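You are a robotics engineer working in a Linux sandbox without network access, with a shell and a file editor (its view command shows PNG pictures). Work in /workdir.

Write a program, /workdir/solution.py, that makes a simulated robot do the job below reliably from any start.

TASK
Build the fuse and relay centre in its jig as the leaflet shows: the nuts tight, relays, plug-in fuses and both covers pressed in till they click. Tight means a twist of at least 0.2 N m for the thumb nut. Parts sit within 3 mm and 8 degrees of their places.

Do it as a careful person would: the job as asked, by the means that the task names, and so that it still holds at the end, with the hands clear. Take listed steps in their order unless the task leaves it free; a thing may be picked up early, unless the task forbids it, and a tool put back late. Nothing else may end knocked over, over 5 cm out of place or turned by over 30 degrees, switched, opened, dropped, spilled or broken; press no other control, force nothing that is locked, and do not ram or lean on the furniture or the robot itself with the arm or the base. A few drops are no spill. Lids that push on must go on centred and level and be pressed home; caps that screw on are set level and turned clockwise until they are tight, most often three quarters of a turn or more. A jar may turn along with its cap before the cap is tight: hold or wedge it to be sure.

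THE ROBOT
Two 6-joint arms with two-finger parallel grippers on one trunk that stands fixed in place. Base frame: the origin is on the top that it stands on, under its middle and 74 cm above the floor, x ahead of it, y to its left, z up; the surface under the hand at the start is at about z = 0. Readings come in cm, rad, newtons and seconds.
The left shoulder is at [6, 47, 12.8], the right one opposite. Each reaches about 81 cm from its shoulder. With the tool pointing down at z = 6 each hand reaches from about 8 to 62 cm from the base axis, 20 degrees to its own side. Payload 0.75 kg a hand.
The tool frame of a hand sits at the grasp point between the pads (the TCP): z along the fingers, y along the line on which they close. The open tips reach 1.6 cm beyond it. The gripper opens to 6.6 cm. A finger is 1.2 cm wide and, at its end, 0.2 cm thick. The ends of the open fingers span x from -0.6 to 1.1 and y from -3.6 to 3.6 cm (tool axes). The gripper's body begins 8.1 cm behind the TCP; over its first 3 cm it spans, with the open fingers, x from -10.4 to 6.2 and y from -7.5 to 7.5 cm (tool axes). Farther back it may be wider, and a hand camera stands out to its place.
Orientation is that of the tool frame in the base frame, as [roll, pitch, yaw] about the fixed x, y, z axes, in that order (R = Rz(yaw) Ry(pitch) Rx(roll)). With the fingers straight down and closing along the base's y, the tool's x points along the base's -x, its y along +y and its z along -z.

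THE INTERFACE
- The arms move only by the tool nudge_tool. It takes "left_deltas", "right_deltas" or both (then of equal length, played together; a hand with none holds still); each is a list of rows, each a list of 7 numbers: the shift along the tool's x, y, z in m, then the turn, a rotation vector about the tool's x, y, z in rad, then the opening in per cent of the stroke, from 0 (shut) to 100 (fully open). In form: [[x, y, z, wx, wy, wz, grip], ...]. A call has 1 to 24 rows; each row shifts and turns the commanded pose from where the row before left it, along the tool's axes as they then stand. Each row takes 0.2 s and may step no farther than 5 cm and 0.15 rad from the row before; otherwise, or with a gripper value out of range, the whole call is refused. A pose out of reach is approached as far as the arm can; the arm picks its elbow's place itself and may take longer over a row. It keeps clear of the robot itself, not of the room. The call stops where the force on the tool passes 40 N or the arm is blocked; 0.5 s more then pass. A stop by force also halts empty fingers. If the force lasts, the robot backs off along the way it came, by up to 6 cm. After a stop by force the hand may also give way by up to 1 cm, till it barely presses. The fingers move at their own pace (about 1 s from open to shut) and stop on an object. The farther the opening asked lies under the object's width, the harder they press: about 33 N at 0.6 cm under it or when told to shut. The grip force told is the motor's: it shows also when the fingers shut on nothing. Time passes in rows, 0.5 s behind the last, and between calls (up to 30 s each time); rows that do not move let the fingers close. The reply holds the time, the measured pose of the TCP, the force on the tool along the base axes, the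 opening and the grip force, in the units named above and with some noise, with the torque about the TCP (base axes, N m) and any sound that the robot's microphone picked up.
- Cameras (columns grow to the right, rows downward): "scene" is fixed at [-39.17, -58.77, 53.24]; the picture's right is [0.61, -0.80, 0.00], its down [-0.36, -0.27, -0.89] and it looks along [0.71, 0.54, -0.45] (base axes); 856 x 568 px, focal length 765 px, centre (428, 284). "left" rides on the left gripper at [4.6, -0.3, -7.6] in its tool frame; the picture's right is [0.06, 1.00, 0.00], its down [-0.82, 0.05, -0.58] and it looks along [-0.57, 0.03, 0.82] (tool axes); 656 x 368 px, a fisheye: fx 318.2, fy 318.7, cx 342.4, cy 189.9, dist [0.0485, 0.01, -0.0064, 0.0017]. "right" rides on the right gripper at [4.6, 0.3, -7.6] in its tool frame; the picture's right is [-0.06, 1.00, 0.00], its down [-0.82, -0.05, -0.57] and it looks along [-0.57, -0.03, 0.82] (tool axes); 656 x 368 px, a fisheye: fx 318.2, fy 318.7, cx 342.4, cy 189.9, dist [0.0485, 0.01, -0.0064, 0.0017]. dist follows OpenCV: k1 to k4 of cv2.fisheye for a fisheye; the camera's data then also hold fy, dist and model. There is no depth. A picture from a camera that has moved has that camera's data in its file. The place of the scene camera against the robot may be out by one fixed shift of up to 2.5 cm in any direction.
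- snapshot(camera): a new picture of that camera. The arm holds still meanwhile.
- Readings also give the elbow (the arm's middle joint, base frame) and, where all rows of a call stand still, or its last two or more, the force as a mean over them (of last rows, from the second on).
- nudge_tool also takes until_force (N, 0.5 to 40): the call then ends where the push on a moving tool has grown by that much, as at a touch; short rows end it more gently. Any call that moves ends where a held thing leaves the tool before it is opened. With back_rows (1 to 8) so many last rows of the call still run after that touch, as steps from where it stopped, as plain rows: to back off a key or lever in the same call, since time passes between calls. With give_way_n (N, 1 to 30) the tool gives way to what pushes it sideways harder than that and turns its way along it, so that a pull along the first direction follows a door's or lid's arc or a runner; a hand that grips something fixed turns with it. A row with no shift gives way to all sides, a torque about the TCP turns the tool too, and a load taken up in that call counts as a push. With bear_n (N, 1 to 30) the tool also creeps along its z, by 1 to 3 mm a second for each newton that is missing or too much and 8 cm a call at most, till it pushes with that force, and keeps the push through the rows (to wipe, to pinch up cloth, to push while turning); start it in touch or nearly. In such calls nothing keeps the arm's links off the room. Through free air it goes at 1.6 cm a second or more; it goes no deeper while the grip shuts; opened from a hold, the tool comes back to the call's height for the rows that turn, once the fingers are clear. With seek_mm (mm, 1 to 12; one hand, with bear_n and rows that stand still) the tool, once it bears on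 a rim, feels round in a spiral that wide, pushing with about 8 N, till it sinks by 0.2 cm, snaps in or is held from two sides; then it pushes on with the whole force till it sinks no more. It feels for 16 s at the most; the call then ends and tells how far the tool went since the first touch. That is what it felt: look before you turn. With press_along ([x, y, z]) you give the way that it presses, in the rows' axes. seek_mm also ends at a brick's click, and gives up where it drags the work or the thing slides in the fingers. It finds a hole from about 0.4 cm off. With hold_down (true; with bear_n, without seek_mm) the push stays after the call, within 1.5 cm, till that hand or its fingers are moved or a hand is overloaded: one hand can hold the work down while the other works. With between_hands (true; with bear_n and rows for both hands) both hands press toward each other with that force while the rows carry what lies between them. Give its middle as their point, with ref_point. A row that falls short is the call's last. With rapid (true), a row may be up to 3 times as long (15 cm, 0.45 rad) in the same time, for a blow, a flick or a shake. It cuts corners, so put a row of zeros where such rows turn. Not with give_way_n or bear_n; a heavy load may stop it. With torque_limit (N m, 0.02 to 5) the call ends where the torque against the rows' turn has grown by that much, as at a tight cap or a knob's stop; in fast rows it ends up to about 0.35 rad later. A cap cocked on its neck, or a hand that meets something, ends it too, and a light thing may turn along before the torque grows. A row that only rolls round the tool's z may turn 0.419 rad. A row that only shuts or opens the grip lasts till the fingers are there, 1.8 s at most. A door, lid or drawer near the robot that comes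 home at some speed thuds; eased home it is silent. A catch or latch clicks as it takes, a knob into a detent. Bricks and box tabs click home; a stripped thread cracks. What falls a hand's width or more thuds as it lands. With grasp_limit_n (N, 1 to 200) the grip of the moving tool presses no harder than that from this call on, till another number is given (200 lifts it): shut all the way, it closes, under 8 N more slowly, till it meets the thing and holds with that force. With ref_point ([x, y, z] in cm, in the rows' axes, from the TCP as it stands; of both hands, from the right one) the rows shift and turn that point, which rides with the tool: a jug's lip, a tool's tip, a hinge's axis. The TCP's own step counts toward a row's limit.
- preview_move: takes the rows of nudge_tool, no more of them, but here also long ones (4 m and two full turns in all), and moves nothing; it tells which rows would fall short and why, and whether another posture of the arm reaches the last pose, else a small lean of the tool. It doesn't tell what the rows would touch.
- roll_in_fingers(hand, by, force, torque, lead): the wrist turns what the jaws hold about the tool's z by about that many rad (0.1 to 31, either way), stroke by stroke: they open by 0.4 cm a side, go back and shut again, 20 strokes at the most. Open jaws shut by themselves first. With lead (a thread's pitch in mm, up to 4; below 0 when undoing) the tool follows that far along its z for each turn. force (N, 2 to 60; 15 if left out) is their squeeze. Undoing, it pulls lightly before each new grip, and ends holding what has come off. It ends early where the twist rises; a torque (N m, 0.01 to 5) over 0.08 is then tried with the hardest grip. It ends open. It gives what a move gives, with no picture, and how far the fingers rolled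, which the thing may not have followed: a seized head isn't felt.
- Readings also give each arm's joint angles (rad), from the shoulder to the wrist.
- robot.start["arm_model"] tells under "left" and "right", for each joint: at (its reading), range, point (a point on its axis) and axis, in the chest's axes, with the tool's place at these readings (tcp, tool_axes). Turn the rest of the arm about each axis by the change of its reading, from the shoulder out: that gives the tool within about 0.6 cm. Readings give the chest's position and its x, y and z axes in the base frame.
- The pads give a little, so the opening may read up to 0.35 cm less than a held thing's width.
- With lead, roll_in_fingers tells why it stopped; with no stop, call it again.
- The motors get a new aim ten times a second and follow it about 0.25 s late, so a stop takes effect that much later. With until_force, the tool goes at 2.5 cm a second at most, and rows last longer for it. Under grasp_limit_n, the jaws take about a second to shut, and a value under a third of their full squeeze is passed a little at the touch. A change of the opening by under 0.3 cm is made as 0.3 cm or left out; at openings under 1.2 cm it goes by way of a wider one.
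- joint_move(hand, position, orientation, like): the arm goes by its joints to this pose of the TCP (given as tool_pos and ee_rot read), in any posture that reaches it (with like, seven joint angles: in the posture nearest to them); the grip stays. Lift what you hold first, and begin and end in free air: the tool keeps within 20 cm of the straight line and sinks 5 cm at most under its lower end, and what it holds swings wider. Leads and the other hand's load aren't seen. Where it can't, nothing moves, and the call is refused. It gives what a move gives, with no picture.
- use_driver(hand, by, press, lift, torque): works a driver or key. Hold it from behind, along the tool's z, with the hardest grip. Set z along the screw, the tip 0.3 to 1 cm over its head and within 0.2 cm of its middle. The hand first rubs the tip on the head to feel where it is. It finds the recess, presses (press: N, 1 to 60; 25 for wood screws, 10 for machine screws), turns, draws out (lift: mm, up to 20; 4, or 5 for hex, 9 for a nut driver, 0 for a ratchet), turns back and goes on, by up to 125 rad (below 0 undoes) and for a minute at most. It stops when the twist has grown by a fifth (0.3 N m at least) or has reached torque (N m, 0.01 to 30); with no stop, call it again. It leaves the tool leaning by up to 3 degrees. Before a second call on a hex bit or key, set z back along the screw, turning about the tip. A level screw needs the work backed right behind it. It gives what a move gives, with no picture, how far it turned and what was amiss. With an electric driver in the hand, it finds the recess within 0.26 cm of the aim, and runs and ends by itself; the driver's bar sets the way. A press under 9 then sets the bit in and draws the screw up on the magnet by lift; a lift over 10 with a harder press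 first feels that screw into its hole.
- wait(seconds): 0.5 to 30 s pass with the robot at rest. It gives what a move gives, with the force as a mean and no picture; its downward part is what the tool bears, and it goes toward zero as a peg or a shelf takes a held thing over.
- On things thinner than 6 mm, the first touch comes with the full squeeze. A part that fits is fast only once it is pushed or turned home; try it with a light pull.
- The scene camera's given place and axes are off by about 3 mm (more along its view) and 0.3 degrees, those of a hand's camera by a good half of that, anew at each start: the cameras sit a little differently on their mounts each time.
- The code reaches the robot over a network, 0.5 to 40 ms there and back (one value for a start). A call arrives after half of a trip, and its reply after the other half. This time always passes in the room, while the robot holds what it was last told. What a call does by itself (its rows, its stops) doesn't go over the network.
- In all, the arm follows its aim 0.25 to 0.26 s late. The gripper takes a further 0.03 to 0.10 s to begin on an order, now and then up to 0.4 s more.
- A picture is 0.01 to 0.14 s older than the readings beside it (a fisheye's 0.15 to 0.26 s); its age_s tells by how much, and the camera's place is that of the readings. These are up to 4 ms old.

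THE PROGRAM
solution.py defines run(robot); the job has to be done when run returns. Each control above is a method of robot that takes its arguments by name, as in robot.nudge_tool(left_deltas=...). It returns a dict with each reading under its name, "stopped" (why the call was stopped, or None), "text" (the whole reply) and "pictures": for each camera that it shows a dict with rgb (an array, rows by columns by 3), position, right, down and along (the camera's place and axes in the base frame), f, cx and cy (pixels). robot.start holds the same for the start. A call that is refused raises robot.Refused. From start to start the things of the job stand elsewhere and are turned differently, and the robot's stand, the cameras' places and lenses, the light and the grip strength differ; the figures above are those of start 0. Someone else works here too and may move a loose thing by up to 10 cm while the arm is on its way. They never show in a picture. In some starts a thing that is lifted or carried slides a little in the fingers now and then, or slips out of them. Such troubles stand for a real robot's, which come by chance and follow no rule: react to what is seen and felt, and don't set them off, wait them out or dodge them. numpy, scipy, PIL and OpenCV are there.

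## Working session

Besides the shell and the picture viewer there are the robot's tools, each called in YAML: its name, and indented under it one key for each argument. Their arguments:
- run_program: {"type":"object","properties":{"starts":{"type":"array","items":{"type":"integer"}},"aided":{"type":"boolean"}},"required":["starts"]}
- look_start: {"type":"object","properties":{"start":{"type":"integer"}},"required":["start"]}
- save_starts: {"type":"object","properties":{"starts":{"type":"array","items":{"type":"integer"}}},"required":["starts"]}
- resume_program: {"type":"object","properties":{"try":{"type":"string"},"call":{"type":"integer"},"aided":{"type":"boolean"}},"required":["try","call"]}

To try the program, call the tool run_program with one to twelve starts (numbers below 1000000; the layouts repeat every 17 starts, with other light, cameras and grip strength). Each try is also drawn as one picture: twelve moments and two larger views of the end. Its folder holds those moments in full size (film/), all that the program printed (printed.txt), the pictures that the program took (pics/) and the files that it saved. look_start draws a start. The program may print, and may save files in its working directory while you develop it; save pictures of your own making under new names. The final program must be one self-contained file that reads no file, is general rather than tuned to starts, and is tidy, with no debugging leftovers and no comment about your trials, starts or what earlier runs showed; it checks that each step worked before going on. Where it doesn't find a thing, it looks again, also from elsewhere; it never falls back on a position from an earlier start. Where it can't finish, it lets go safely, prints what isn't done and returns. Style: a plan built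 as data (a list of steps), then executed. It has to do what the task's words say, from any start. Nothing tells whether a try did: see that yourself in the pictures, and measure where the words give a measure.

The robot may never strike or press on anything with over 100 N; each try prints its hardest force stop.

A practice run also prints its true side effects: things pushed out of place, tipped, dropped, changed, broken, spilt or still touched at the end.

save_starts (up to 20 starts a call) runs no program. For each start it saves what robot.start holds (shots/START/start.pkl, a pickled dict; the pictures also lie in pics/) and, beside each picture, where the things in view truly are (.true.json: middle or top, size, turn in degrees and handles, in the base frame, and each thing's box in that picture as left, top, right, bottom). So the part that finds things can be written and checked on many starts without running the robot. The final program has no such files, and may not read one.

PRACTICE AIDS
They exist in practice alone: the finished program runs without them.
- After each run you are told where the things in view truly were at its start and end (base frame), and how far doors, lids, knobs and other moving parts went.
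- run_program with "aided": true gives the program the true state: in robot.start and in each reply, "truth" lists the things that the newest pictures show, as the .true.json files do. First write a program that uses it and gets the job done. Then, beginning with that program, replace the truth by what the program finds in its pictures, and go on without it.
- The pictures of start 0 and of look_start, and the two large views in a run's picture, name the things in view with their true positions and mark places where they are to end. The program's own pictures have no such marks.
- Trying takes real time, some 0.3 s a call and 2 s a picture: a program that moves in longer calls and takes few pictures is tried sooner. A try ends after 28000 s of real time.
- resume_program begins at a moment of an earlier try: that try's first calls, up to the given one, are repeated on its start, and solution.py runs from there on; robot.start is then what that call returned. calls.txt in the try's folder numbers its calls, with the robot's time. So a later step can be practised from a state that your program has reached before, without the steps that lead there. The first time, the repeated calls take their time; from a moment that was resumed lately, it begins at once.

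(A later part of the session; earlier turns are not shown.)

```bash
cd /workdir; cat src/62_find.py src/63_spot.py src/65_recognise.py src/70_bench.py
```

```text
# ---------------------------------------------------------------- finding things on the table

TABLE = (-3.0, 72.0), (-58.0, 58.0)


def level_slopes(views, grid, paint):
    """Where a paint rises sharply on a level grid, along x and y, as most pictures have it."""
    total, count = np.zeros(grid.shape[:2] + (2,), np.float32), np.zeros(grid.shape[:2], np.float32)
    for view in views:
        pixels = view.project(grid)
        known = cv2.erode(view.shows(pixels).astype(np.float32), np.ones((5, 5))) * (view.steepness(grid) > 0.4)
        amount = cv2.GaussianBlur(np.log(sample(view.image, pixels) + 8) @ np.float32(PROBES[paint]), (0, 0), 0.8)
        slope = np.stack(np.gradient(amount), -1)
        total += slope * (known / (np.linalg.norm(slope, axis=-1) + 0.06))[..., None]
        count += known
    total /= count[..., None] + 1.0
    return total - cv2.GaussianBlur(total, (0, 0), 3.0)


def search_outlines(views, solids, yaws, region, things):
    """The likeliest poses on the table for a thing, by the level, centred rectangles on top of its solids."""
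    step, fields = 0.3, []
    for solid in solids:
        corner = solid.corners.max(0)
        grid = level_grid(*region, corner[2], step)
        fields.append((level_slopes(views, grid, solid.paint), corner[:2]))
    floor = (flat(grid) + 0.2 * UP)[::3, ::3]
    taken = np.min([thing.bodies.distance(floor.reshape(-1, 3)) for thing in things], axis=0).reshape(floor.shape[:2]) < 0.7
    free = 1 - cv2.resize(np.float32(taken), grid.shape[1::-1])
    matches = []
    for yaw in yaws:
        match = np.zeros(grid.shape[:2], np.float32)
        for slopes, half in fields:
            reach = int(norm(half) / step) + 3
            around = apply(rot_z(-yaw), level_grid((-reach, reach + 1), (-reach, reach + 1), 0.0, 1.0) * step)
            inside = np.clip(np.min(half - np.abs(around[..., :2]), -1) / (1.5 * step), -1, 1)
            for k, kernel in enumerate(np.gradient(inside / half.sum())):
                match += cv2.filter2D(slopes[..., k] * free, -1, np.float32(kernel), borderType=cv2.BORDER_CONSTANT)
        place = np.unravel_index(np.argmax(match * free), match.shape)
        matches.append((match[place] * step / 8, shift(*grid[place][:2]) @ rot_z(yaw)))
    return sorted(matches, key=lambda match: -match[0])


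def find_standing(views, shape, solids, things, yaws):
    """The best fit of a large thing that stands level on the table."""
    floor = shift(z=-shape.low[2])
    fits = []
    for _, pose in search_outlines(views, [solid.moved(floor) for solid in solids], np.array(yaws) * DEG, TABLE, things)[:2]:
        near = [view for view in views if view.steepness(pose[:3, 3]) > 0.45]
        hiders = [thing.bodies for thing in things if thing.shape.opaque]
        for turn in (0.0, math.pi) if len(shape.solids) + shape.is_mark.sum() > 2 else (0.0,):
            start = pose @ rot_z(turn) @ floor
            fits.append(fit_shape(near, shape, start, start, (0.5, 0.5, 0.02, 0.002, 0.002, 0.05), (6, 3, 2), hiders))
    return max(fits, key=lambda fit: fit.score)
# Each paint's colour, as the logarithms of red over green and of green over blue.
HUES = {"red": (1.55, 0.1), "yellow": (0.2, 1.75), "orange": (0.76, 1.2), "copper": (0.67, 0.63),
        "green": (-1.12, 0.8), "blue": (-0.8, -0.73), "purple": (0.6, -0.95)}
# Each grey paint: the logarithm of its brightness against the table's, how far that may be off,
# how much lighter it is than a ring round it, and that ring's radius.
GREYS = {"dark": (-1.6, 0.9, -0.7, 2.5), "plain": (0.05, 0.5, 0.15, 1.7), "bright": (0.4, 0.5, 0.4, 1.7)}
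LEVELS = (0.6, 1.4, 2.2, 3.1, 4.2, 5.2)


@functools.lru_cache(40)
def table_brightness(view):
    pixels = view.project(level_grid(*TABLE, 0.0, 2.0).reshape(-1, 3))
    return float(np.percentile(np.append(sample(view.grey, pixels[view.shows(pixels)]), 120.0), 60))


def tones(view, pixels):
    """At each pixel, the logarithms of red over green, of green over blue and of its brightness over the table's."""
    red, green, blue = np.moveaxis(np.log(sample(view.image, pixels) + 8), -1, 0)
    return red - green, green - blue, (red + green + blue) / 3 - math.log(table_brightness(view) + 8)


def likeness(paint, first, second, level):
    """How much such tones look like a colour (0 to 1); for the grey paints, how bright they are."""
    if paint in GREYS:
        return level + np.maximum(np.abs(first), np.abs(second)) * (1.0 if paint == "dark" else -1.5)
    a, b = (part / math.hypot(*HUES[paint]) ** 2 for part in HUES[paint])
    along, across = a * first + b * second, b * first - a * second
    return np.clip(4 * along - 1.6, 0, 1) * np.clip(1.8 - 9 * np.abs(across), 0, 1) * np.clip(5 - 3 * along, 0, 1)


def stand_out(paint, middle, ring):
    """How well a spot stands out in a paint, from the likeness in its middle and on a ring round it."""
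    if paint in HUES:
        return middle
    level, leeway, contrast, _ = GREYS[paint]
    lighter = np.clip((middle - np.array(list(ring))) / contrast, -1, 1).mean(0)
    return np.clip(lighter, 0, 1) ** 2 * np.clip(2 - 2 * np.abs(middle - level) / leeway, 0, 1)


def ring_for(paint):
    return circle(0, 0, GREYS[paint][3] if paint in GREYS else 1.7, 12)


def agreement(views, paint, place, things):
    """How well a spot stands out in those pictures in which nothing hides it."""
    points = place + np.c_[np.vstack([circle(0, 0, 0.55, 6), ring_for(paint)]), np.zeros(18)]
    hiders = [thing.bodies for thing in things if thing.shape.opaque and thing.near(place, 25)]
    merits = []
    for view in views:
        pixels = view.project(points)
        if view.steepness(place) > 0.5 and view.shows(pixels[:6]).all():
            if not any(bodies.hide(points[:6], view.pose[:3, 3]).any() for bodies in hiders):
                values = likeness(paint, *tones(view, pixels))
                merits.append(stand_out(paint, values[:6].mean(), values[6:]))
    return float(sum(merits) / (len(merits) + 0.5))


def spots(views, kinds, things, region=TABLE):
    """Places where the pictures agree on something small in a kind's paint: (how well, kind, place), the best first."""
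    step = 0.4
    grids = np.stack([level_grid(*region, level, step) for level in LEVELS])
    room = np.stack([cv2.resize(np.min([[thing.bodies.distance(row) for row in grid[::2, ::2]] for thing in things], axis=0),
                                grid.shape[1::-1]) for grid in grids])
    total, count = np.zeros((len(kinds),) + room.shape, np.float32), np.zeros(room.shape, np.float32)
    for view in views:
        for level, grid in enumerate(grids):
            pixels = view.project(grid)
            weight, seen = view.shows(pixels) & (view.steepness(grid) > 0.5), tones(view, pixels)
            count[level] += weight
            for kind, own in zip(kinds, total):
                values = likeness(kind.paint, *seen)
                ring = (np.roll(values, offset, (0, 1)) for offset in np.round(ring_for(kind.paint) / step).astype(int))
                own[level] += weight * stand_out(kind.paint, cv2.GaussianBlur(values, (0, 0), 0.5 / step), ring)
    found = []
    for kind, own in zip(kinds, total):
        merit = ndimage.gaussian_filter(own / (count + 0.7), 0.5) * (room > 0.27 * np.min(kind.shape.high - kind.shape.low))
        peaks = (merit == ndimage.maximum_filter(merit, 7)) & (merit > 0.1)
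        for place in grids[peaks][np.argsort(-merit[peaks])[:8]]:
            found.append((agreement(views, kind.paint, place, things), kind, place))
    return sorted(found, key=lambda spot: -spot[0])
# ---------------------------------------------------------------- telling how a part lies

LEVEL, LEANING = (0.5, 0.5, 0.4, 0.01, 0.01, 0.2), (0.4, 0.4, 0.4, 0.2, 0.2, 0.2)


def reaches_for(views, point, lengths):
    """Lengths at a point, as numbers of pixels."""
    scale = np.mean([view.focal[0] / norm(view.pose[:3, 3] - point) for view in views])
    return [max(2.0, round(2 * length * scale) / 2) for length in lengths]


def refit(views, kind, pose, hiders, spread=LEANING, lengths=(0.35, 0.2, 0.12, 0.08)):
    core = apply(pose, kind.core)
    return fit_shape(views, kind.shape, pose, shift(*core), spread, reaches_for(views, core, lengths), hiders)


def turn_between(kind, a, b):
    """The angle between two poses of a part, but for the turns that leave it the same."""
    traces = [np.trace(a[:3, :3].T @ b[:3, :3] @ turn[:3, :3]) for turn in kind.turns]
    return math.acos(float(np.clip((max(traces) - 1) / 2, -1, 1)))


def leans(kind, pose):
    """How far a part leans from each of its ways to lie on a level top."""
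    up = pose[2, :3] if len(kind.turns) <= 2 else np.array([math.hypot(*pose[2, :2]), 0.0, pose[2, 2]])
    return [min(angle_between(rest[2, :3] * sign, up) for sign in ((1, 1, 1), (-1, -1, 1))) for rest in kind.rests]


def pocket_holder(pose, things):
    """The thing in whose pocket a part stands upright, or None."""
    for thing in things if pose[2, 2] > 0.98 else ():
        if any(norm(apply(inv(thing.pose), pose[:3, 3])[:2] - hole) < 0.6 for hole in thing.shape.holes):
            return thing
    return None


def oddness(kind, pose, things):
    """How far a part would have to reach into things, or to hover, to lie like this."""
    points = apply(pose, kind.points)
    if pocket_holder(pose, things):
        return 0.0
    beside, below = clearance(things, points), float(points[:, 2].min())
    odd = max(0.0, -min(beside, below) - 0.15) + max(0.0, min(beside, below) - 0.25)
    return odd + (min(0.5, max(0.0, beside - 0.35)) if min(leans(kind, pose)) > 8 * DEG else 0.0)


def aligned(views, kind, pose, hiders):
    """The pictures, each shifted by the little that makes it agree with the others about a part."""
    shifted = [copy.copy(view) for view in views]
    for view in shifted:
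        fit = refit([view], kind, pose, hiders, (0.12, 0.12, 0.03, 0.002, 0.002, 0.01), (0.25, 0.12))
        view.pose = pose @ inv(fit.pose) @ view.pose
    return shifted


def recognise(pictures, kind, core, things):
    """The best fit of a kind of part about a place; its doubt is how well another way of lying fits, from 0 to 1."""
    things = [thing for thing in things if thing.near(core, 12)]
    hiders, views = [thing.bodies for thing in things if thing.shape.opaque], pictures

    def judged(fit):
        fit.worth = fit.seen * max(0.01, fit.score - 0.15) * math.exp(-0.5 * min(1.0, oddness(kind, fit.pose, things)))
        return fit

    def refined(poses, spread, count):
        rough = [judged(refit(views[:3], kind, pose, hiders, spread, (0.5, 0.25))) for pose in poses]
        chosen = []
        for fit in sorted(rough, key=lambda fit: -fit.worth):
            if len(chosen) < count and not any(turn_between(kind, fit.pose, other) < 15 * DEG for other in chosen):
                chosen.append(fit.pose)
        return [judged(refit(views, kind, pose, hiders)) for pose in chosen]

    def variants(pose):
        middle = shift(*apply(pose, kind.core))
        tipped = [middle @ rot_z(yaw * DEG) @ rot_x(0.4) @ rot_z(-yaw * DEG) @ inv(middle) @ pose for yaw in range(0, 360, 60)]
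        turned = [pose @ shift(*kind.core) @ turn @ shift(*-kind.core) for turn in QUARTER_TURNS]
        return tipped + turned + [pose @ shift(*offset) for offset in 0.8 * np.vstack([np.eye(3), -np.eye(3)])]

    seeds = [shift(*core) @ rot_z(yaw * DEG) @ rest @ shift(*-kind.core) for rest in kind.rests
             for yaw in np.arange(0, 360 / len(kind.turns) if abs(rest[2, 2]) > 0.99 else 360, 20)]
    fits = refined(seeds, LEVEL, 6)
    if max(fit.score for fit in fits) < 0.45:
        fits += refined([seed @ shift(*kind.core) @ tip @ shift(*-kind.core) for seed in seeds[:18]
                         for tip in (rot_y(0.45), rot_y(-0.45), rot_z(0.45), rot_z(-0.45))], LEANING, 5)
    for _ in range(3):
        best = max(fits, key=lambda fit: fit.worth)
        views = aligned(pictures, kind, best.pose, hiders)
        best = judged(refit(views, kind, best.pose, hiders, lengths=(0.12, 0.08)))
        fits = [best] + refined(variants(best.pose), LEANING, 5)
        if max(fit.worth for fit in fits) <= 1.03 * best.worth:
            break
    best = max(fits, key=lambda fit: fit.worth)
    best.doubt = max([fit.worth / (best.worth + 1e-6) for fit in fits if turn_between(kind, fit.pose, best.pose) > 30 * DEG] + [0.0])
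    return best
# ---------------------------------------------------------------- the bench and the ways over it

class Bench:
    """What stands on the table, and how an arm gets about among it."""

    def __init__(self, robot):
        self.robot, self.sounds = robot, []
        self.arms = {hand: Arm(robot, hand, self.sounds) for hand in ("left", "right")}
        self.box, self.chance = None, np.random.default_rng(0)
        self.parts, self.false_spots, self.setbacks = [], [], []
        self.fixtures = [Thing(POLE, np.eye(4))]
        self.fixtures += [Thing(ARM_BASE, shift(*arm.kin.shoulder[:2])) for arm in self.arms.values()]
        self.unknown = [Thing(FAR_SIDE, np.eye(4))]

    @property
    def heard_click(self):
        """Whether anything has clicked since the last part was brought to the box."""
        return any("snap" in sound or "click" in sound for sound in self.sounds)

    def things(self, *but):
        but += tuple(arm.held for arm in self.arms.values())
        return [thing for thing in [self.box, *self.fixtures, *self.unknown, *self.parts] if thing and thing not in but]

    def hiders(self, point, *but):
        """What may stand between a camera and this point."""
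        return [thing.bodies for thing in self.things(*but) if thing.shape.opaque and thing.near(point, 8 + thing.shape.high[2])]

    def loose(self, kind):
        return [part for part in self.parts if part.kind is kind and not part.fitted]

    def setbacks_at(self, tool):
        """How often taking or laying down has failed with the hand about like this."""
        return sum(norm(tool[:3, 3] - other[:3, 3]) < 1.2 and np.trace(tool[:3, :3].T @ other[:3, :3]) > 2.85 for other in self.setbacks)

    @contextlib.contextmanager
    def trying(self, tool):
        self.setbacks.append(tool)
        yield
        self.setbacks.pop()

    def room(self, arm, q, opening, things, loaded=False):
        """How much room the hand and the forearm have to spare: among things, and over the table."""
        frames = arm.kin.frames(q)
        points, margins = hand_points(opening), HAND_MARGINS
        if loaded:
            load = apply(arm.in_hand, arm.held.kind.points)
            points, margins = np.vstack([points, load]), np.concatenate([margins, np.full(len(load), 0.15)])
        points = np.vstack([apply(frames[-1], points), np.linspace(frames[2][:3, 3], frames[4][:3, 3], 9)])
        margins = np.concatenate([margins, np.full(9, 4.5)])
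        return min(clearance(things, points, margins), arm.off_base(q, opening)), float(np.min(points[:, 2] - margins))

    def way(self, arm, goal):
        """The lowest way to these joint angles that keeps clear of everything, or else the roomiest."""
        things, start = self.things(), arm.joints
        opening = arm.opening if arm.held else max(arm.opening, arm.grip)

        def room(q):
            return min(self.room(arm, q, opening, things, bool(arm.held)))

        def lifted(q, angle):
            return q - (0.0, min(angle, max(0.0, q[1] + 1.0)), 0.0, 0.0, 0.0, 0.0)

        def unfolded(q, angle):
            return q - (0.0, 0.3 * angle, angle, 0.0, -min(angle, max(0.0, 1.9 - q[4])), 0.0)

        def tucked(q):
            return np.array([q[0], -0.3, 1.6, q[3], q[4], q[5]])

        ways = [[start, goal]]
        for angle in (0.07, 0.15, 0.25, 0.4, 0.6):
            ends = [[lifted(q, angle), *([unfolded(q, 1.5 * angle)] if q[2] > 2.0 else [])] for q in (start, goal)]
            ways += [[start, a, b, goal] for a in ends[0] for b in ends[1]]
        ways += [[start, by(start, 0.2), tucked(start), tucked(goal), by(goal, 0.2), goal] for by in (lifted, unfolded)]
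        first, last = room(start), room(goal)
        least, best = 2.4, None
        for stops in ways:
            path = [q for a, b in zip(stops, stops[1:]) for q in arm.swing(a, b)]
            probes = [q for a, b in zip([start] + path, path) for q in ((a + b) / 2, b)]
            tips = np.array([arm.kin.forward(q)[:3, 3] for q in [start] + probes])
            gone = np.cumsum(np.linalg.norm(np.diff(tips, axis=0), axis=1) + 0.2)
            wanted = np.minimum(np.minimum(first + 0.15 * gone, last + 0.15 * (gone[-1] - gone)) - 0.4, 2.5)
            short = 0.0
            for q, want in zip(probes, wanted):
                spare = room(q)
                short = max(short, want - spare, 9.0 * (spare < min(first, last, 0.0) - 0.3))
                if short > least - 0.2:
                    break
            else:
                least, best = short, path
            if least < 0.2:
                break
        if best is None:
            raise Trouble("no free way")
        return best

    def travel(self, arm, pose):
        goal = arm.kin.inverse(pose)
        if goal is None:
            raise Trouble("out of reach")
        for other in self.arms.values():
            if other is not arm and other.tool[1, 3] * other.side < 45 and pose[1, 3] * arm.side < 45:
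                self.park(other)
        if not arm.aim_known:
            arm.aim_anew()
        if not arm.held and arm.grip < arm.opening - 0.5 and arm.off_base(goal, arm.opening) < 3:
            arm.set_grip(arm.grip)
        arm.follow(self.way(arm, goal))

    def park(self, arm):
        self.travel(arm, tool_down((28.0, 52.0 * arm.side, 24.0)))
```

```bash
cd /workdir; cat src/72_startup.py src/74_stock.py src/75_plan.py
```

```text
# ---------------------------------------------------------------- getting ready

# Places to look from, for the left arm: the point, its distance, and the tool's yaw and tilt in degrees.
BOX_VIEWS = [((31, 2, 3), 33, 20, -5), ((31, 6, 3), 22, 60, -22), ((31, 10, 3), 21, 0, -22), ((31, 6, 3), 21, -10, 15),
             ((31, 6, 3), 21, -80, 10), ((31, 6, 3), 21, -150, -40), ((31, 6, 3), 22, 130, -40)]

TABLE_VIEWS = [((8, 20, 0), 36, 120, -35), ((32, 38, 0), 36, 120, -35), ((62, 38, 0), 36, 120, -35),
               ((62, 44, 0), 36, 150, -35), ((50, 50, 0), 36, -90, -21), ((44, 26, 0), 36, -90, -21),
               ((32, 26, 0), 36, -120, -21), ((26, 44, 0), 36, -120, -35), ((14, 8, 0), 36, -150, -35)]


def unfold(bench):
    """Draws both hands back from the leaflet and parks them."""
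    for arm in bench.arms.values():
        arm.aim_anew()
        arm.move(make_pose(arm.tool, (26.0, arm.tool[1, 3] + 3 * arm.side, 26.0)))
        bench.park(arm)


def look_round(bench, arm, places):
    views = []
    for (x, y, z), distance, yaw, tilt in places:
        point = np.array([x, y * arm.side, z])
        pose = viewpoint(point, distance, heading(point - arm.kin.shoulder) + arm.side * yaw * DEG, tilt * DEG)
        if arm.reach(pose) is not None:
            with contextlib.suppress(Trouble):
                bench.travel(arm, pose)
                views.append(arm.look())
    return views


def calibrate_arms(bench):
    """Looks at the box from all round with each hand; gives the pictures."""
    sightings, views, box = [], {}, None
    for arm in bench.arms.values():
        views[arm] = look_round(bench, arm, BOX_VIEWS)
        find_fingers(arm, views[arm])
        for view in views[arm]:
            arm.place(view)
            fit = search_box(view)
            if fit.score > 0.55 and fit.seen > 150:
                sightings.append((arm, view.q, inv(view.pose) @ fit.pose))
                box = fit.pose
        if sum(sighting[0] is arm for sighting in sightings) < 3:
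            raise Trouble("the box was not found")
    box, _ = calibrate(sightings, box)
    bench.box = Thing(BOX, box)
    for arm in views:
        for view in views[arm]:
            arm.place(view)
    return sum(views.values(), [])
# ---------------------------------------------------------------- taking stock of the parts

def best_views(bench, views, point, count=3):
    """The pictures that show a point best, from different sides."""
    around, hiders = point + np.c_[circle(0, 0, 1.3, 8), np.full(8, 0.4)], bench.hiders(point)
    merits, chosen = {}, []
    for view in views:
        eye = view.pose[:3, 3]
        clear = view.shows(view.project(around)) & ~np.any([bodies.hide(around, eye) for bodies in hiders] + [np.zeros(8, bool)], 0)
        if clear.sum() > 3:
            merits[view] = clear.mean() ** 2 * max(0.05, view.steepness(point)) / norm(eye - point)
    while merits and len(chosen) < count:
        chosen.append(max(merits, key=merits.get))
        merits = {view: merit * min(1.0, 0.4 + 1.5 * angle_between(view.pose[:3, 3] - point, chosen[-1].pose[:3, 3] - point))
                  for view, merit in merits.items() if view is not chosen[-1]}
    return chosen


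def take_stock(bench, views, kinds, region=TABLE):
    """Adds the small parts of these kinds that the pictures show and that are not yet on the list.

    Plain grey comes last, since white passes for it too; where two kinds claim a place, the better fit has it.
    """
    claims = {}
    for merit, kind, place in sorted(spots(views, kinds, bench.things(), region), key=lambda spot: spot[1].paint == "plain"):
        lacking = NEEDED[kind] - sum(part.kind is kind for part in bench.parts)
        alike = [part for part in claims if part.kind is kind]
        if merit < 0.3 or sum(claims[part][0] > merit for part in alike) >= lacking or any(norm(part.core - place) < 1.8 for part in alike):
            continue
        if any(kind is other and norm(place - where) < 1.5 for other, where in bench.false_spots):
            continue
        fit = recognise(best_views(bench, views, place) or views[-1:], kind, place, bench.things())
        part, strength = Part(kind, fit.pose, fit.score), merit * fit.worth ** 2
        rivals = [other for other in claims if other.holds(part.core)]
        if all(claims[other][1] < strength for other in rivals):
            claims = {other: claim for other, claim in claims.items() if other not in rivals}
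            claims[part] = merit * min(1.0, fit.score / 0.45) ** 2, strength
    for part in sorted(claims, key=claims.get, reverse=True):
        if claims[part][0] > 0.12 and sum(other.kind is part.kind for other in bench.parts) < NEEDED[part.kind]:
            if not any(other.holds(part.core) for other in bench.parts):
                bench.parts.append(part)
                log("  stock", part.kind.name, part.core.round(1), "merit %.2f score %.2f" % (claims[part][0], part.score))  # DEV


def find_covers(bench, views):
    for kind in COVERS:
        if not any(part.kind is kind for part in bench.parts):
            fit = find_standing(views, kind.shape, kind.shape.solids, bench.things(), range(0, 180, 5))
            if fit.score > 0.12:
                bench.parts.append(Part(kind, fit.pose, fit.score))
            log("  stock", kind.name, fit.pose[:3, 3].round(1), "score %.2f" % fit.score)  # DEV


def survey(bench, views=()):
    """Looks the whole table over and lists the loose parts anew; the first time, also what else stands there."""
    views = list(views)
    for arm in sorted(bench.arms.values(), key=lambda arm: arm.tool[1, 3] * arm.side):
        views += look_round(bench, arm, TABLE_VIEWS if bench.unknown else BOX_VIEWS[:3] + TABLE_VIEWS)
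    if bench.unknown:
        bench.unknown = []
        for shape, yaws in ((POCKET_TRAY, range(-90, 90, 3)), (PEG_TRAY, range(-90, 90, 3)), (LEAFLET, range(-40, 41, 2))):
            bench.fixtures.append(Thing(shape, find_standing(views, shape, shape.solids[:1], bench.things(), yaws).pose))
    bench.parts = [part for part in bench.parts if part.fitted]
    find_covers(bench, views)
    take_stock(bench, views, [kind for kind in NEEDED if kind not in COVERS])


def view_places(bench, arm, point, distance, *but):
    """Poses from which the camera sees a point: (pose, direction toward the camera, cost)."""
    things, hiders, places = bench.things(), bench.hiders(point, *but), []
    around = point + np.c_[circle(0, 0, 1.2, 8), np.full(8, 0.3)]
    for tilt in (-35, -21, -5, 10, 25):
        for yaw in range(-150, 151, 30):
            pose = viewpoint(point, distance, heading(point - arm.kin.shoulder) + yaw * DEG, tilt * DEG)
            q = arm.reach(pose)
            if q is not None and min(bench.room(arm, q, FULL_OPENING, things)) > 1.0:
                eye = (pose @ arm.mount)[:3, 3]
                hidden = np.any([bodies.hide(around, eye) for bodies in hiders] + [np.zeros(8, bool)], axis=0).mean()
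                places.append((pose, unit(eye - point), arm.effort(q) + 3 * hidden + 0.15 * abs(q[5] - arm.q[5])))
    return places


def look_closely(bench, arm, point, distance, earlier, *but):
    """A picture of a point from straight above, or else from a side that the earlier ones did not show."""
    def cost(place):
        apart = [angle_between(place[1], view.pose[:3, 3] - point) for view in earlier]
        return place[2] + (3 * max(0.0, 0.85 - min(apart)) if apart else 2 * angle_between(place[1], UP))

    arm.grip = FULL_OPENING
    for farther in (0, 5, 12):
        places = view_places(bench, arm, point, distance + farther, *but)
        if len(places) > 3:
            break
    if not places:
        raise Trouble("it cannot be seen from anywhere")
    bench.travel(arm, min(places, key=cost)[0])
    return arm.look()


def nearest_arm(bench, point, preferred, reach=64):
    """The preferred arm, unless the point lies far on the other's side."""
    return preferred if norm(point[:2] - preferred.kin.shoulder[:2]) < reach else bench.arms["left" if point[1] > 0 else "right"]


def square_about(point, half):
    return (point[0] - half, point[0] + half), (point[1] - half, point[1] + half)


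def refit_thing(views, thing, hiders):
    return fit_shape(views, thing.shape, thing.pose, thing.pose, (0.4, 0.4, 0.1, 0.01, 0.01, 0.03), (9, 5, 3, 2), hiders)


def refit_neighbours(bench, views, part):
    for thing in bench.things(part, bench.box):
        if thing.near(part.core, 7) and thing.shape not in (POLE, ARM_BASE) and not getattr(thing, "fitted", False):
            fit = refit_thing(views, thing, bench.hiders(part.core, thing))
            if fit.score > 0.35 and fit.seen > 25:
                thing.pose = fit.pose


def examine(bench, arm, part):
    """Finds from close by how a part lies; tells whether it is still there."""
    kind, views, fit = part.kind, [], None
    arm, distance = nearest_arm(bench, part.core, arm), 10 + 2 * kind.shape.radius
    while len(views) < 4:
        views.append(look_closely(bench, arm, part.core, distance, views, part))
        if len(views) < 2:
            continue
        things = bench.things(part)
        if kind in COVERS:
            fit = refit(views, kind, part.pose, bench.hiders(part.core, part), (0.5, 0.5, 0.2, 0.01, 0.01, 0.05), (0.8, 0.4, 0.2, 0.1))
            fit.doubt = 0.0
        else:
            near = spots(views, [kind], things, square_about(part.core, 4.5))
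            near = [place for merit, _, place in near if merit > 0.25 and norm((place - part.core)[:2]) < 2.2]
            if not near and len(views) > 2:
                return False
            fit = recognise(views, kind, near[0] if near else part.core, things)
        log("  examine", kind.name, len(views), apply(fit.pose, kind.core).round(2), "up", fit.pose[2, :3].round(2), "score %.2f doubt %.2f odd %.2f" % (fit.score, fit.doubt, oddness(kind, fit.pose, things)))  # DEV
        if fit.score > kind.clear_score * (1.0, 0.85, 0.6)[len(views) - 2] and fit.doubt < (0.72, 0.85, 1.1)[len(views) - 2]:
            part.pose, part.score, part.known = fit.pose, fit.score, True
            refit_neighbours(bench, views, part)
            return True
    return False


def look_elsewhere(bench):
    """Pictures of the whole table, from other places each time."""
    views = []
    for arm in bench.arms.values():
        for x, y in itertools.product((12, 32, 52), (10, 28, 46)):
            point = flat(bench.chance.uniform(-6, 6, 3)) + (x, y * arm.side, 1.0)
            with contextlib.suppress(Trouble):
                views.append(look_closely(bench, arm, point, 30, []))
    return views


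def search(bench, arm, kind, point):
    """Looks for a part round where it was lost."""
    arm, views = nearest_arm(bench, point, arm), []
    for _ in range(3):
        views.append(look_closely(bench, arm, flat(point) + UP, 32, views))
    if kind in COVERS:
        find_covers(bench, views)
    else:
        take_stock(bench, views, [kind], square_about(point, 16))
# ---------------------------------------------------------------- choosing grips

HOVER = 3.0
STEEPEST = math.cos(58 * DEG)

# A hand at a part: the part's pose as the grip has it, the tool's pose, the opening that clears the part, and the cost.
Hold = namedtuple("Hold", "arm grip pose tool opening cost")
# Taking a part and putting it somewhere; final tells whether that is its place in the box.
Move = namedtuple("Move", "cost take put final")
# What is added to a move's cost when it only turns a part over, and when it does not even do that.
TURNED_OVER, NO_BETTER = 10.0, 20.0


def levelled(tool, core, share):
    """The tool's pose with this share of its sideways lean taken out."""
    closing = tool[:3, 1]
    turn = unit(np.cross(closing, UP)) * -math.asin(closing[2]) * share
    return shift(*core) @ from_twist([0.0, 0.0, 0.0, *turn]) @ shift(*-core) @ tool


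def straddles(kind, tool, opening):
    """Whether the open fingers, at a pose in a part's frame, are clear of that part."""
    return (kind.shape.bodies.distance(apply(tool, hand_points(opening))).min() > 0.02
            and finger_bodies(round(opening, 1)).distance(apply(inv(tool), kind.points)).min() > 0.02)


def try_hold(bench, arm, kind, pose, grip, share, things, taking):
    """A hold, if the arm reaches it and the fingers have room."""
    sunk = apply(pose, kind.shape.corners)[:, 2].min()
    sunk = sunk if sunk < 0.3 else 0.0
    standing = raised(pose, -sunk)
    tool, roll = standing @ grip.pose, abs(pose[2, :3] @ grip.pose[:3, 1])
    if share:
        tool = levelled(tool, apply(standing, kind.core), share)
    if apply(tool, TIP_CORNERS)[:, 2].min() - abs(tool[2, 1]) * grip.width / 2 < 0.08 or tool[2, 2] > -STEEPEST:
        return None
    q = arm.reach(tool)
    if q is None or arm.reach(raised(tool, HOVER)) is None:
        return None
    for play in (1.6, 0.8) if taking else (0.6,):
        opening = grip.width + play + 2 * roll * share
        among, over = bench.room(arm, q, opening, things)
        if among > 0 and over > 0 and straddles(kind, inv(standing) @ tool, opening):
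            among = min(among, bench.room(arm, q, grip.width, things)[0])
            cost = arm.effort(q) + 1 + tool[2, 2] + 0.7 * max(0.0, 1 - among / 0.7) + roll * (1 + 2 * share)
            cost += 0.3 * (taking and play < 1) + bench.setbacks_at(tool)
            return Hold(arm, grip, pose, raised(tool, sunk), opening, cost) if among > 0 and bench.setbacks_at(tool) < 2 else None
    return None


def holds(bench, arm, kind, pose, grips, things, taking):
    """For each of these grips, the best way to take a part at a pose, or else to put it there."""
    found, grips = {}, list(grips)
    axes = np.array([grip.pose[:3, :3] for grip in grips]).reshape(-1, 3, 3)
    for turned in (pose @ turn for turn in kind.turns):
        _, rolls, ups = (turned[2, :3] @ axes).T
        for index in np.flatnonzero((ups < -0.4) & (np.abs(rolls) < 0.72)):
            grip = grips[index]
            for share in (0.0, 0.5, 1.0) if taking and abs(rolls[index]) > 0.1 else (0.0,):
                least = found[grip].cost if grip in found else 99.0
                if 1 + ups[index] + abs(rolls[index]) < least - 0.1:
                    hold = try_hold(bench, arm, kind, turned, grip, share, things, taking)
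                    if hold and hold.cost < least:
                        found[grip] = hold
    return found


def cheapest(moves):
    return min((move for move in moves if move), key=lambda move: move.cost, default=None)


def pair_up(takes, puts, final):
    """The cheapest move by a grip that serves at both ends, or None."""
    return cheapest(Move(take.cost + puts[grip].cost + grip.cost, take, puts[grip], final) for grip, take in takes.items() if grip in puts)


def free_spots(bench, arms, things, count=2):
    """The roomiest places on the table within easy reach of these arms."""
    places = level_grid((10, 53), (-54, 55), 1.5, 2.0).reshape(-1, 3)
    merit = np.minimum(np.min([thing.bodies.distance(places) for thing in things], axis=0), 9.0)
    merit -= 0.3 * np.maximum(0, np.abs(places[:, 1]) - 46)
    for tool in bench.setbacks:
        merit -= 3 * (np.linalg.norm(places - tool[:3, 3], axis=1) < 5)
    for arm in arms:
        away = np.linalg.norm(places[:, :2] - arm.kin.shoulder[:2], axis=1)
        merit -= 0.12 * np.abs(away - 40) + 20 * ((away < 24) | (away > 56))
    chosen = []
    for place in places[np.argsort(-merit)]:
        if len(chosen) < count and all(norm(place - other) > 7 for other in chosen):
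            chosen.append(place)
    return chosen


def ways_to_lie(kind, rest, places):
    round_one = len(kind.turns) > 2 and abs(rest[2, 2]) > 0.99
    return [kind.lying(rest, *place[:2], yaw * DEG) for place in places for yaw in range(0, 360, 360 if round_one else 30)]


def best_takes(bench, arm, part, things):
    takes = holds(bench, arm, part.kind, part.pose, part.kind.grips, things, True)
    return dict(sorted(takes.items(), key=lambda item: item[1].cost + item[0].cost)[:40])


def lay_ready(bench, part, takes, arm, fitter, fittings, things):
    """The best move that lays a part down so that it can be fitted from there, or else at least turns it over."""
    kind, moves = part.kind, []
    places = free_spots(bench, {arm, fitter}, things)
    now = np.argmin(leans(kind, part.pose))
    choices = [(order, rest, fittings) for order, rest in enumerate(kind.rests)] + [(0, tumble, {}) for tumble in kind.tumbles]
    for order, rest, onward_holds in choices:
        ranked = []
        for pose in ways_to_lie(kind, rest, places):
            onward = pair_up(holds(bench, fitter, kind, pose, onward_holds, things, True), fittings, True)
            ranked.append((0.5 * order + (onward.cost if onward else TURNED_OVER if order < now else NO_BETTER), pose))
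        for cost, pose in sorted(ranked, key=lambda entry: entry[0]):
            if moves and cost > cheapest(moves).cost - 0.4:
                break
            move = pair_up(takes, holds(bench, arm, kind, pose, takes, things, False), False)
            if move:
                moves.append(move._replace(cost=cost + 0.4 * move.cost))
        if moves and cheapest(moves).cost < TURNED_OVER:
            break
    return cheapest(moves)


def plan_move(bench, part, goal, fitter, things):
    """The next move that brings a part toward its goal, or None."""
    kind = part.kind
    fittings = holds(bench, fitter, kind, goal, [grip for grip in kind.grips if grip.final], things, False)
    if not fittings:
        return None
    direct = pair_up(holds(bench, fitter, kind, part.pose, fittings, things, True), fittings, True)
    if direct and direct.cost < 3.0:
        return direct
    moves = [direct._replace(cost=direct.cost - 1.5)] if direct else []
    for arm in sorted(bench.arms.values(), key=lambda arm: arm is not fitter):
        takes = {} if arm is not fitter and cheapest(moves) else best_takes(bench, arm, part, things)
        if takes:
            moves.append(lay_ready(bench, part, takes, arm, fitter, fittings, things))
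    return cheapest(moves)


def lay_aside(bench, arm, kind, takes, things):
    """The best move by one of these holds that lays a part on any free spot, or None."""
    places = free_spots(bench, [arm], things)
    for rest in kind.rests:
        move = cheapest(pair_up(takes, holds(bench, arm, kind, pose, takes, things, False), False) for pose in ways_to_lie(kind, rest, places))
        if move:
            return move
    return None


def ways_out(bench, arm, part, things):
    """Shifts over the table that bring a part into the open: those that let it be taken, and the others."""
    points, ranked = apply(part.pose, part.kind.points), []
    least = min(clearance(things, points), 0.3) - 0.2
    for way in (apply(rot_z(yaw * DEG), (length, 0.0, 0.0)) for yaw in range(0, 360, 20) for length in (2.0, 4.0, 7.0)):
        if all(clearance(things, points + share * way) > least for share in np.linspace(0, 1, 7)[1:]):
            away = norm((part.core + way - arm.kin.shoulder)[:2])
            ranked.append((0.15 * abs(away - 40) + 0.15 * norm(way) - clearance(things, points + way), way))
    ways = [way for _, way in sorted(ranked, key=lambda entry: entry[0])[:10]]
    frees = [bool(best_takes(bench, arm, Part(part.kind, shift(*way) @ part.pose), things)) for way in ways]
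    return [[way for way, free in zip(ways, frees) if free == wanted] for wanted in (True, False)]


def tips_at(place, height, yaw, tilt):
    tool = tool_down((0, 0, 0), yaw, tilt * DEG)
    return make_pose(tool, (*(place - apply(tool, TIP))[:2], height - apply(tool, TIP_CORNERS)[:, 2].min()))


def behind(part, way):
    """Ways to set the shut fingertips behind a part: (tool, opening, cost)."""
    ahead, local = unit(way), inv(part.pose)
    for off in (0.0, 0.7, -0.7):
        place = part.core + off * np.cross(UP, ahead)
        for yaw, tilt in itertools.product(range(0, 360, 30), (0, -15, 15, -25, 25, -35, 35)):
            tool = tips_at(place, max(0.3, part.core[2] - 0.8), heading(way) + yaw * DEG, tilt)
            while not straddles(part.kind, local @ tool, 0.0):
                tool = shift(*-0.25 * ahead) @ tool
            yield shift(*-0.15 * ahead) @ tool, 0.0, abs(off) + 2 - 2 * abs(tool[:3, 1] @ ahead)


def astride(part, arm):
    """Ways to reach in toward the arm's base and set the open fingers on both sides of a part, however it is turned."""
    outward = unit(flat(part.core - arm.kin.shoulder))
    for off, yaw, tilt in itertools.product((0.0, 0.4, 0.8), range(-45, 46, 15), (-15, -22, -30, -45)):
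        tool = tips_at(part.core + off * outward, 0.2, heading(outward) + yaw * DEG, tilt)
        wide_enough = [opening for opening in (4.2, 5.0, 5.8, FULL_OPENING) if straddles(part.kind, inv(part.pose) @ tool, opening - 0.6)]
        if wide_enough:
            yield tool, wide_enough[0], 1 + off


def plan_push(bench, arm, part, ways, things):
    """A hold that can slide a part over the table, and the shift; the first with room to spare, else the least cramped."""
    def judged(tool, opening, cost, steps):
        postures = [arm.reach(shift(*step) @ tool) for step in steps]
        if any(q is None for q in postures) or bench.setbacks_at(tool) > 1:
            return math.inf, -math.inf
        room = min(bench.room(arm, q, opening, things)[0] for q in postures)
        cost += arm.effort(postures[0]) + 1 + tool[2, 2] + bench.setbacks_at(tool)
        return cost + max(0.0, 1 - room) + 8 * max(0.0, 0.2 - room), room

    cramped, grabs = [], list(astride(part, arm))
    for way in ways:
        tools = sorted([*behind(part, way), *grabs], key=lambda entry: judged(*entry, [0 * UP]))[:40]
        (cost, room), tool, opening = min(((judged(*entry, [0 * UP, HOVER * UP, way / 2, way, way + HOVER * UP]), *entry[:2])
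                                           for entry in tools), key=lambda entry: entry[0])
        log("   way", way.round(1), "cost %.1f room %.2f" % (cost, room), opening)  # DEV
        planned = Hold(arm, None, part.pose, tool, opening, cost), way
        if room > 0:
            return planned
        cramped += [planned] * (room > -0.7)
    return min(cramped, key=lambda planned: planned[0].cost, default=None)
```

```bash
cd /workdir; cat src/80_skills.py
```

```text
# ---------------------------------------------------------------- taking and putting

def squeezed(in_hand, grip, core):
    """A part's pose in the hand once the pads have squared and centred it."""
    axis, middle = in_hand[:3, :3] @ grip.pose[:3, 1], apply(in_hand, core)
    turn = unit(np.cross(axis, (0, 1, 0))) * angle_between(axis, (0, 1, 0))
    return from_twist([middle[0], 0.0, middle[2], *turn]) @ shift(*-middle) @ in_hand


def glance(bench, arm, part, pose):
    """Fits a part, whose pose is nearly known, in one picture from where the hand stands."""
    spread = (0.25, 0.25, 0.08, 0.02, 0.02, 0.06)
    view, hiders = arm.look(), bench.hiders(apply(pose, part.kind.core), part)
    fits = [refit([view], part.kind, pose, hiders, spread, lengths) for lengths in ((0.8, 0.5, 0.3, 0.15, 0.08), (0.3, 0.15, 0.08))]
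    return max(fits, key=lambda fit: fit.score)


def come_down(bench, part, take):
    """Brings the fingers down to a part, by a last look at it; gives the tool's pose there."""
    arm, hover = take.arm, raised(take.tool, HOVER)
    openings = np.linspace(min(FULL_OPENING, max(5.0, take.opening + 2.0)), take.opening, 5)
    q = arm.kin.inverse(hover)
    arm.grip = next((wide for wide in openings if bench.room(arm, q, wide, bench.things())[0] > 0.2), take.opening)
    bench.travel(arm, hover)
    seen, part.known = glance(bench, arm, part, take.pose), False
    log("   last look %.2f (was %.2f) seen %.0f" % (seen.score, part.score, seen.seen), (seen.pose - take.pose)[:3, 3].round(2))  # DEV
    if seen.score > part.kind.faint_score:
        part.pose = seen.pose
    elif part.lost_at is not None and norm(part.core - part.lost_at) < 0.5:
        part.pose = take.pose
    else:
        part.lost_at = part.core
        raise Trouble("it is no longer where it was")
    tool = part.pose @ inv(take.pose) @ take.tool
    arm.set_grip(take.opening)
    arm.lower(tool, (2.2, 1.5, 0.9))
    arm.lower(tool, (0.4, 0.0), free=False)
    log("   at grip", arm.miss(tool).round(2), arm.force)  # DEV
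    if norm(arm.miss(tool)) > 0.6:
        raise Trouble("the fingers did not get down to it")
    return tool


def push(bench, part, hold, way):
    """Slides a part over the table, ahead of the shut fingertips or between the fingers."""
    arm = hold.arm
    with bench.trying(hold.tool):
        tool = shift(*way) @ come_down(bench, part, hold)
        arm.set_grip(0.0)
        arm.move(shift(*0.3 * unit(way)) @ tool, 0.7, free=False)
    log("   pushed", hold.opening, arm.opening, arm.miss(tool).round(2), arm.force)  # DEV
    arm.set_grip(hold.opening)
    arm.move(shift(*-0.3 * unit(way)) @ arm.tool, free=False)
    arm.rise(HOVER)
    part.pose = shift(*way) @ part.pose


def draw_out(arm, tray):
    """Rocks the held part out of a tray's pocket, where it may be wedged, till the tray is seen to stay behind."""
    start, part = arm.tool, arm.held
    lifted, middle = raised(start, 1.0), shift(*part.core + UP)
    for angle in (0.11, 0.17, 0.23):
        turns = [about(side * angle) for about in (rot_y, rot_x, rot_z) for side in (1, -1)]
        for turn in [UPRIGHT, *turns, UPRIGHT]:
            arm.move(middle @ turn @ inv(middle) @ lifted, free=False)
        arm.rise(1.5)
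        view = arm.look()
        fit = refit_thing([view], tray, [Thing(part.shape, view.tool @ arm.in_hand).bodies])
        log("   tray %.2f" % fit.score, arm.force, to_twist(inv(tray.pose) @ fit.pose).round(2))  # DEV
        if fit.score > 0.42:
            tray.pose = fit.pose
            return
    arm.move(start, 0.7, free=False)
    let_go(arm, arm.hold.opening)
    raise Trouble("it is stuck in its tray")


def pick(bench, part, take):
    """Takes a part and lifts it."""
    arm = take.arm
    with bench.trying(take.tool):
        come_down(bench, part, take)
        arm.set_grip(max(0.0, take.grip.width - 1.0))
        log("   shut", arm.opening, take.grip.width)  # DEV
        if not -0.45 < arm.opening - take.grip.width < 0.3:
            arm.set_grip(take.opening)
            raise Trouble("the fingers missed it")
        arm.held, arm.hold, part.handled = part, take, True
        arm.in_hand = arm.as_taken = squeezed(inv(arm.tool) @ part.pose, take.grip, part.kind.core)
        tray = pocket_holder(part.pose, bench.fixtures)
        if tray:
            draw_out(arm, tray)
        arm.rise(HOVER)
        if not see_in_hand(arm, arm.look(), part.shape):
            raise Trouble("it does not lie in the fingers as planned")


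def still_holds(arm):
    return arm.opening > arm.hold.grip.width - 0.5


def see_in_hand(arm, view, shape):
    """Finds where the held part lies between the fingers; that it has slid far is believed only on clear evidence."""
    kind, pose = arm.held.kind, view.tool @ arm.as_taken
    if not still_holds(arm):
        raise Trouble("it slipped out of the fingers")
    frame = view.tool @ shift(*apply(arm.as_taken, kind.core))

    def fitted(slide):
        start = frame @ slide @ inv(frame) @ pose
        return fit_shape([view], shape, start, frame, (0.2, 0.05, 0.15, 0.01, 0.04, 0.015), (10, 6, 4, 3))

    fit = fitted(np.eye(4))
    shifts = [(0.0, 0.0)] if fit.score > 0.7 * kind.clear_score else [(x, z) for x in (-0.4, 0.0, 0.4) for z in (0.0, 0.5)]
    others = [fitted(shift(x, 0.0, z) @ rot_y(turn)) for x, z in shifts for turn in (-0.25, 0.0, 0.25)]
    fit = max([fit] + [other for other in others if other.score > 1.35 * fit.score and other.seen > 0.8 * fit.seen], key=lambda fit: fit.score)
    log("   in hand %.2f seen %.0f" % (fit.score, fit.seen), to_twist(inv(frame) @ fit.pose @ inv(pose) @ frame).round(3))  # DEV
    if fit.score > 0.5 * kind.clear_score:
        arm.in_hand = inv(view.tool) @ fit.pose
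    return fit.score > 0.5 * kind.clear_score


def let_go(arm, opening):
    part, arm.held = arm.held, None
    part.pose = arm.tool @ arm.in_hand
    arm.set_grip(opening)
    arm.rise(HOVER)


def set_down(bench, put):
    """Lays the held part on the table and sees whether it stayed as it was laid."""
    arm, part = put.arm, put.arm.held
    with bench.trying(put.tool):
        bench.travel(arm, raised(put.tool, HOVER))
        see_in_hand(arm, arm.look(), part.shape)
        tool = put.pose @ inv(arm.in_hand)
        tool = raised(tool, max(0.0, 0.08 - apply(tool, hand_points(arm.opening))[:, 2].min()))
        arm.lower(tool, (1.6, 0.8))
        arm.lower(tool, (0.3, 0.0), free=False)
    log("   put down", arm.miss(tool).round(2), arm.force)  # DEV
    let_go(arm, put.opening + 0.8)
    arm.set_grip(FULL_OPENING)
    seen = glance(bench, arm, part, make_pose(put.pose, (*part.pose[:2, 3], put.pose[2, 3])))
    log("   lies %.2f" % seen.score)  # DEV
    part.pose, part.score, part.known = seen.pose, seen.score, seen.score > part.kind.clear_score


# ---------------------------------------------------------------- fitting parts to the box

def see_box(bench, view, *hiders):
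    """The box's pose as one picture has it."""
    hiders = [*hiders, *(part.bodies for part in bench.parts if part.fitted and part.shape.opaque)]
    fit = fit_box(view, bench.box.pose, hiders=hiders)
    if fit.score < 0.45:
        fit = max(fit, fit_box(view, bench.box.pose, True, hiders), key=lambda fit: fit.score)
    log("   box %.2f seen %.0f" % (fit.score, fit.seen), to_twist(inv(bench.box.pose) @ fit.pose).round(3))  # DEV
    return fit.pose if fit.score > 0.3 else bench.box.pose


def aim_at_box(bench, arm, place):
    """From a picture with the part in the hand: the tool's pose that brings the part to a place in the box."""
    view = arm.look()
    if not see_in_hand(arm, view, arm.held.kind.on_box):
        raise Trouble("it does not lie in the fingers as planned")
    held = Thing(arm.held.shape, view.tool @ arm.in_hand)
    goal = see_box(bench, view, *[held.bodies] * held.shape.opaque) @ place @ inv(arm.in_hand)
    q = arm.kin.inverse(goal)
    if q is None or clearance(bench.things(), apply(bench.box.pose @ place @ inv(arm.in_hand), hand_points(arm.opening))) < -0.1:
        raise Trouble("it has slid too far in the fingers")
    return goal


def enter(arm, goal, foot, step):
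    """Lowers the held part onto its studs or into its pocket, feeling for the way if need be; tells whether it went in."""
    arm.lower(goal, step.entry + np.array([0.15, -0.1, -0.35, -0.6]), free=False)
    left = -arm.miss(goal, foot)[2]
    log("   entered", arm.miss(goal, foot).round(2), arm.force)  # DEV
    if left < step.entry - 0.3 and not step.snug:
        arm.lower(goal, [height for height in (0.5, 0.0, -0.25) if height < step.entry - 0.7], free=False)
        return True
    arm.feel_for_hole(6.0, 0.3)
    log("   felt", arm.miss(goal, foot).round(2), arm.force, arm.reply["stopped"], arm.sounds)  # DEV
    return -arm.miss(goal, foot)[2] < step.entry - 0.15 and norm(arm.miss(goal, foot)[:2]) < 0.6


def seat(bench, step, put):
    """Brings the held part into its place and lets go of it."""
    arm, part = put.arm, put.arm.held
    place = inv(bench.box.pose) @ put.pose
    aside = shift(*bench.box.pose[:3, 1] * step.aside)
    bench.travel(arm, aside @ raised(put.tool, step.entry + 4.0))
    bench.sounds.clear()
    goal = aim_at_box(bench, arm, place)
    arm.lower(aside @ goal, step.entry + np.array([2.6, 1.6]))
    for leeway in (0.2, 0.2, 0.3, 0.3, 0.3):
        arm.lower(goal, step.entry + np.array([1.1, 0.7, 0.4]))
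        goal, foot = aim_at_box(bench, arm, place), apply(arm.in_hand, part.shape.low * UP)
        log("   over its place", arm.miss(raised(goal, step.entry), foot).round(2), (to_twist(goal @ inv(arm.tool))[3:] / DEG).round(1))  # DEV
        if norm(arm.miss(goal, foot)[:2]) < leeway and (enter(arm, goal, foot, step) or bench.heard_click):
            break
        arm.rise(step.entry + 1.7 + arm.miss(goal, foot)[2])
    else:
        raise Trouble("it does not go in")
    log("   seated", arm.miss(goal, foot).round(2), arm.force)  # DEV
    let_go(arm, put.opening)
    part.pose, part.fitted = bench.box.pose @ step.place, True


def over_box(bench, arm, point, yaws):
    """Brings the fingers upright over a point of the box; gives the tool's pose with its middle line's tip on that point."""
    tools = [tool_down(point, yaw) @ shift(z=-TIP[2]) for yaw in yaws]
    reached = [(tool, arm.reach(bench.box.pose @ tool)) for tool in tools]
    costs = [arm.effort(q) - min(0.0, bench.room(arm, q, arm.grip, bench.fixtures)[0]) if q is not None else 99.0 for _, q in reached]
    tool = tools[int(np.argmin(costs))]
    bench.travel(arm, raised(bench.box.pose @ tool, HOVER))
    return see_box(bench, arm.look()) @ tool


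def press(bench, arm, part, step):
    """Presses on a part with the fingertips, harder and harder till it clicks."""
    if bench.heard_click:
        return
    arm = nearest_arm(bench, part.core, arm, 54)
    arm.grip = part.kind.grips[0].width - 1.1
    tool = over_box(bench, arm, apply(step.place, part.shape.high * UP) + step.travel * UP, (0.5 * math.pi, -0.5 * math.pi))
    tool = tool @ shift(-TIP[0] / 2)
    arm.lower(tool, (2.2, 1.5, 0.9, 0.5, 0.2))
    arm.move(raised(tool, -0.35), 0.2, free=False)
    touching = arm.aim
    log("   touch", arm.miss(tool).round(2), arm.force)  # DEV
    with contextlib.suppress(Stopped):
        force = 0
        while not bench.heard_click and force < 80:
            force += 7 if arm.force[2] < 30 else min(20 + 8 * part.troubles, 36)
            arm.bear_down(touching, force)
            log("   press", force, arm.miss(tool).round(2), arm.force, arm.sounds)  # DEV
        arm.bear_down(touching, 0)
    log("   pressed", arm.miss(tool).round(2), arm.force, arm.sounds, arm.reply["stopped"])  # DEV
    home = bench.heard_click or (part.troubles > 2 and arm.miss(tool)[2] > step.travel - 0.2)
    arm.rise(HOVER)
    if not home:
        part.troubles += 1
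        raise Trouble("it did not click")


def tighten(bench, arm, part, step):
    """Turns a nut down by strokes of the wrist, and then on till it takes the twist asked for."""
    arm.grip = 3.5
    stud = step.place[:3, 3]
    toward = heading(apply(bench.box.pose, stud) - arm.kin.shoulder) - heading(bench.box.pose[:, 0])
    tool = over_box(bench, arm, stud + 0.4 * UP, [toward])
    arm.lower(tool, (2.2, 1.5, 0.9, 0.4, 0.0))
    arm.hang(tool[:3, 3])
    log("   at nut", arm.miss(tool).round(2), arm.force, arm.q[5].round(2))  # DEV
    for stroke in range(16):
        arm.roll(-2.3 - arm.aim[5])
        arm.set_grip(1.6)
        if arm.opening < 2.1:
            raise Trouble("the nut is not on its stud")
        try:
            arm.roll(4.6, torque_limit=0.3)
        except Stopped as stop:
            log("   stop", stroke, (tool - arm.tool)[:3, 3].round(2), arm.force, arm.torque, stop)  # DEV
            if "torque" not in str(stop):
                raise
            break
        log("   stroke", stroke, (tool - arm.tool)[:3, 3].round(2), arm.force, arm.torque[2], arm.opening)  # DEV
        arm.set_grip(3.5)
    twists = [0.0]
    while len(twists) < 9 and min(twists[-2:]) < 1.7 * NUT_TWIST and arm.opening > 2.25:
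        arm.roll(0.06)
        twists.append(arm.torque[2])
    log("   twists", np.array(twists))  # DEV
    arm.set_grip(3.5)
    arm.rise(HOVER)
    if max(map(min, zip(twists, twists[1:])), default=0.0) < (1.6 if part.troubles < 3 else 1.25) * NUT_TWIST:
        part.troubles += 1
        raise Trouble("the nut is not tight")


def measure(bench, views, part, step):
    """How a part sits against its place: its shift, the angle that it is off by, and how well it was seen."""
    goal = bench.box.pose @ step.place
    hiders, anchored = bench.hiders(goal[:3, 3], part), [copy.copy(view) for view in views]
    for view in anchored:
        view.pose = bench.box.pose @ inv(see_box(bench, view)) @ view.pose
    spread, reaches = (0.15, 0.15, 0.25, 0.05, 0.05, 0.05), reaches_for(views, goal[:3, 3], (0.35, 0.2, 0.12, 0.08))
    starts = [raised(goal, height) for height in {0.0, step.travel}]
    fit = max((fit_shape(anchored, part.kind.on_box, start, shift(*start[:3, 3]), spread, reaches, hiders) for start in starts),
              key=lambda fit: fit.score)
    gap = (fit.pose - goal)[:3, 3]
    log("   measure", step.name, gap.round(2), "angle %.1f score %.2f seen %.0f" % (turn_between(part.kind, fit.pose, goal) / DEG, fit.score, fit.seen))  # DEV
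    return gap, turn_between(part.kind, fit.pose, goal), fit.score
```

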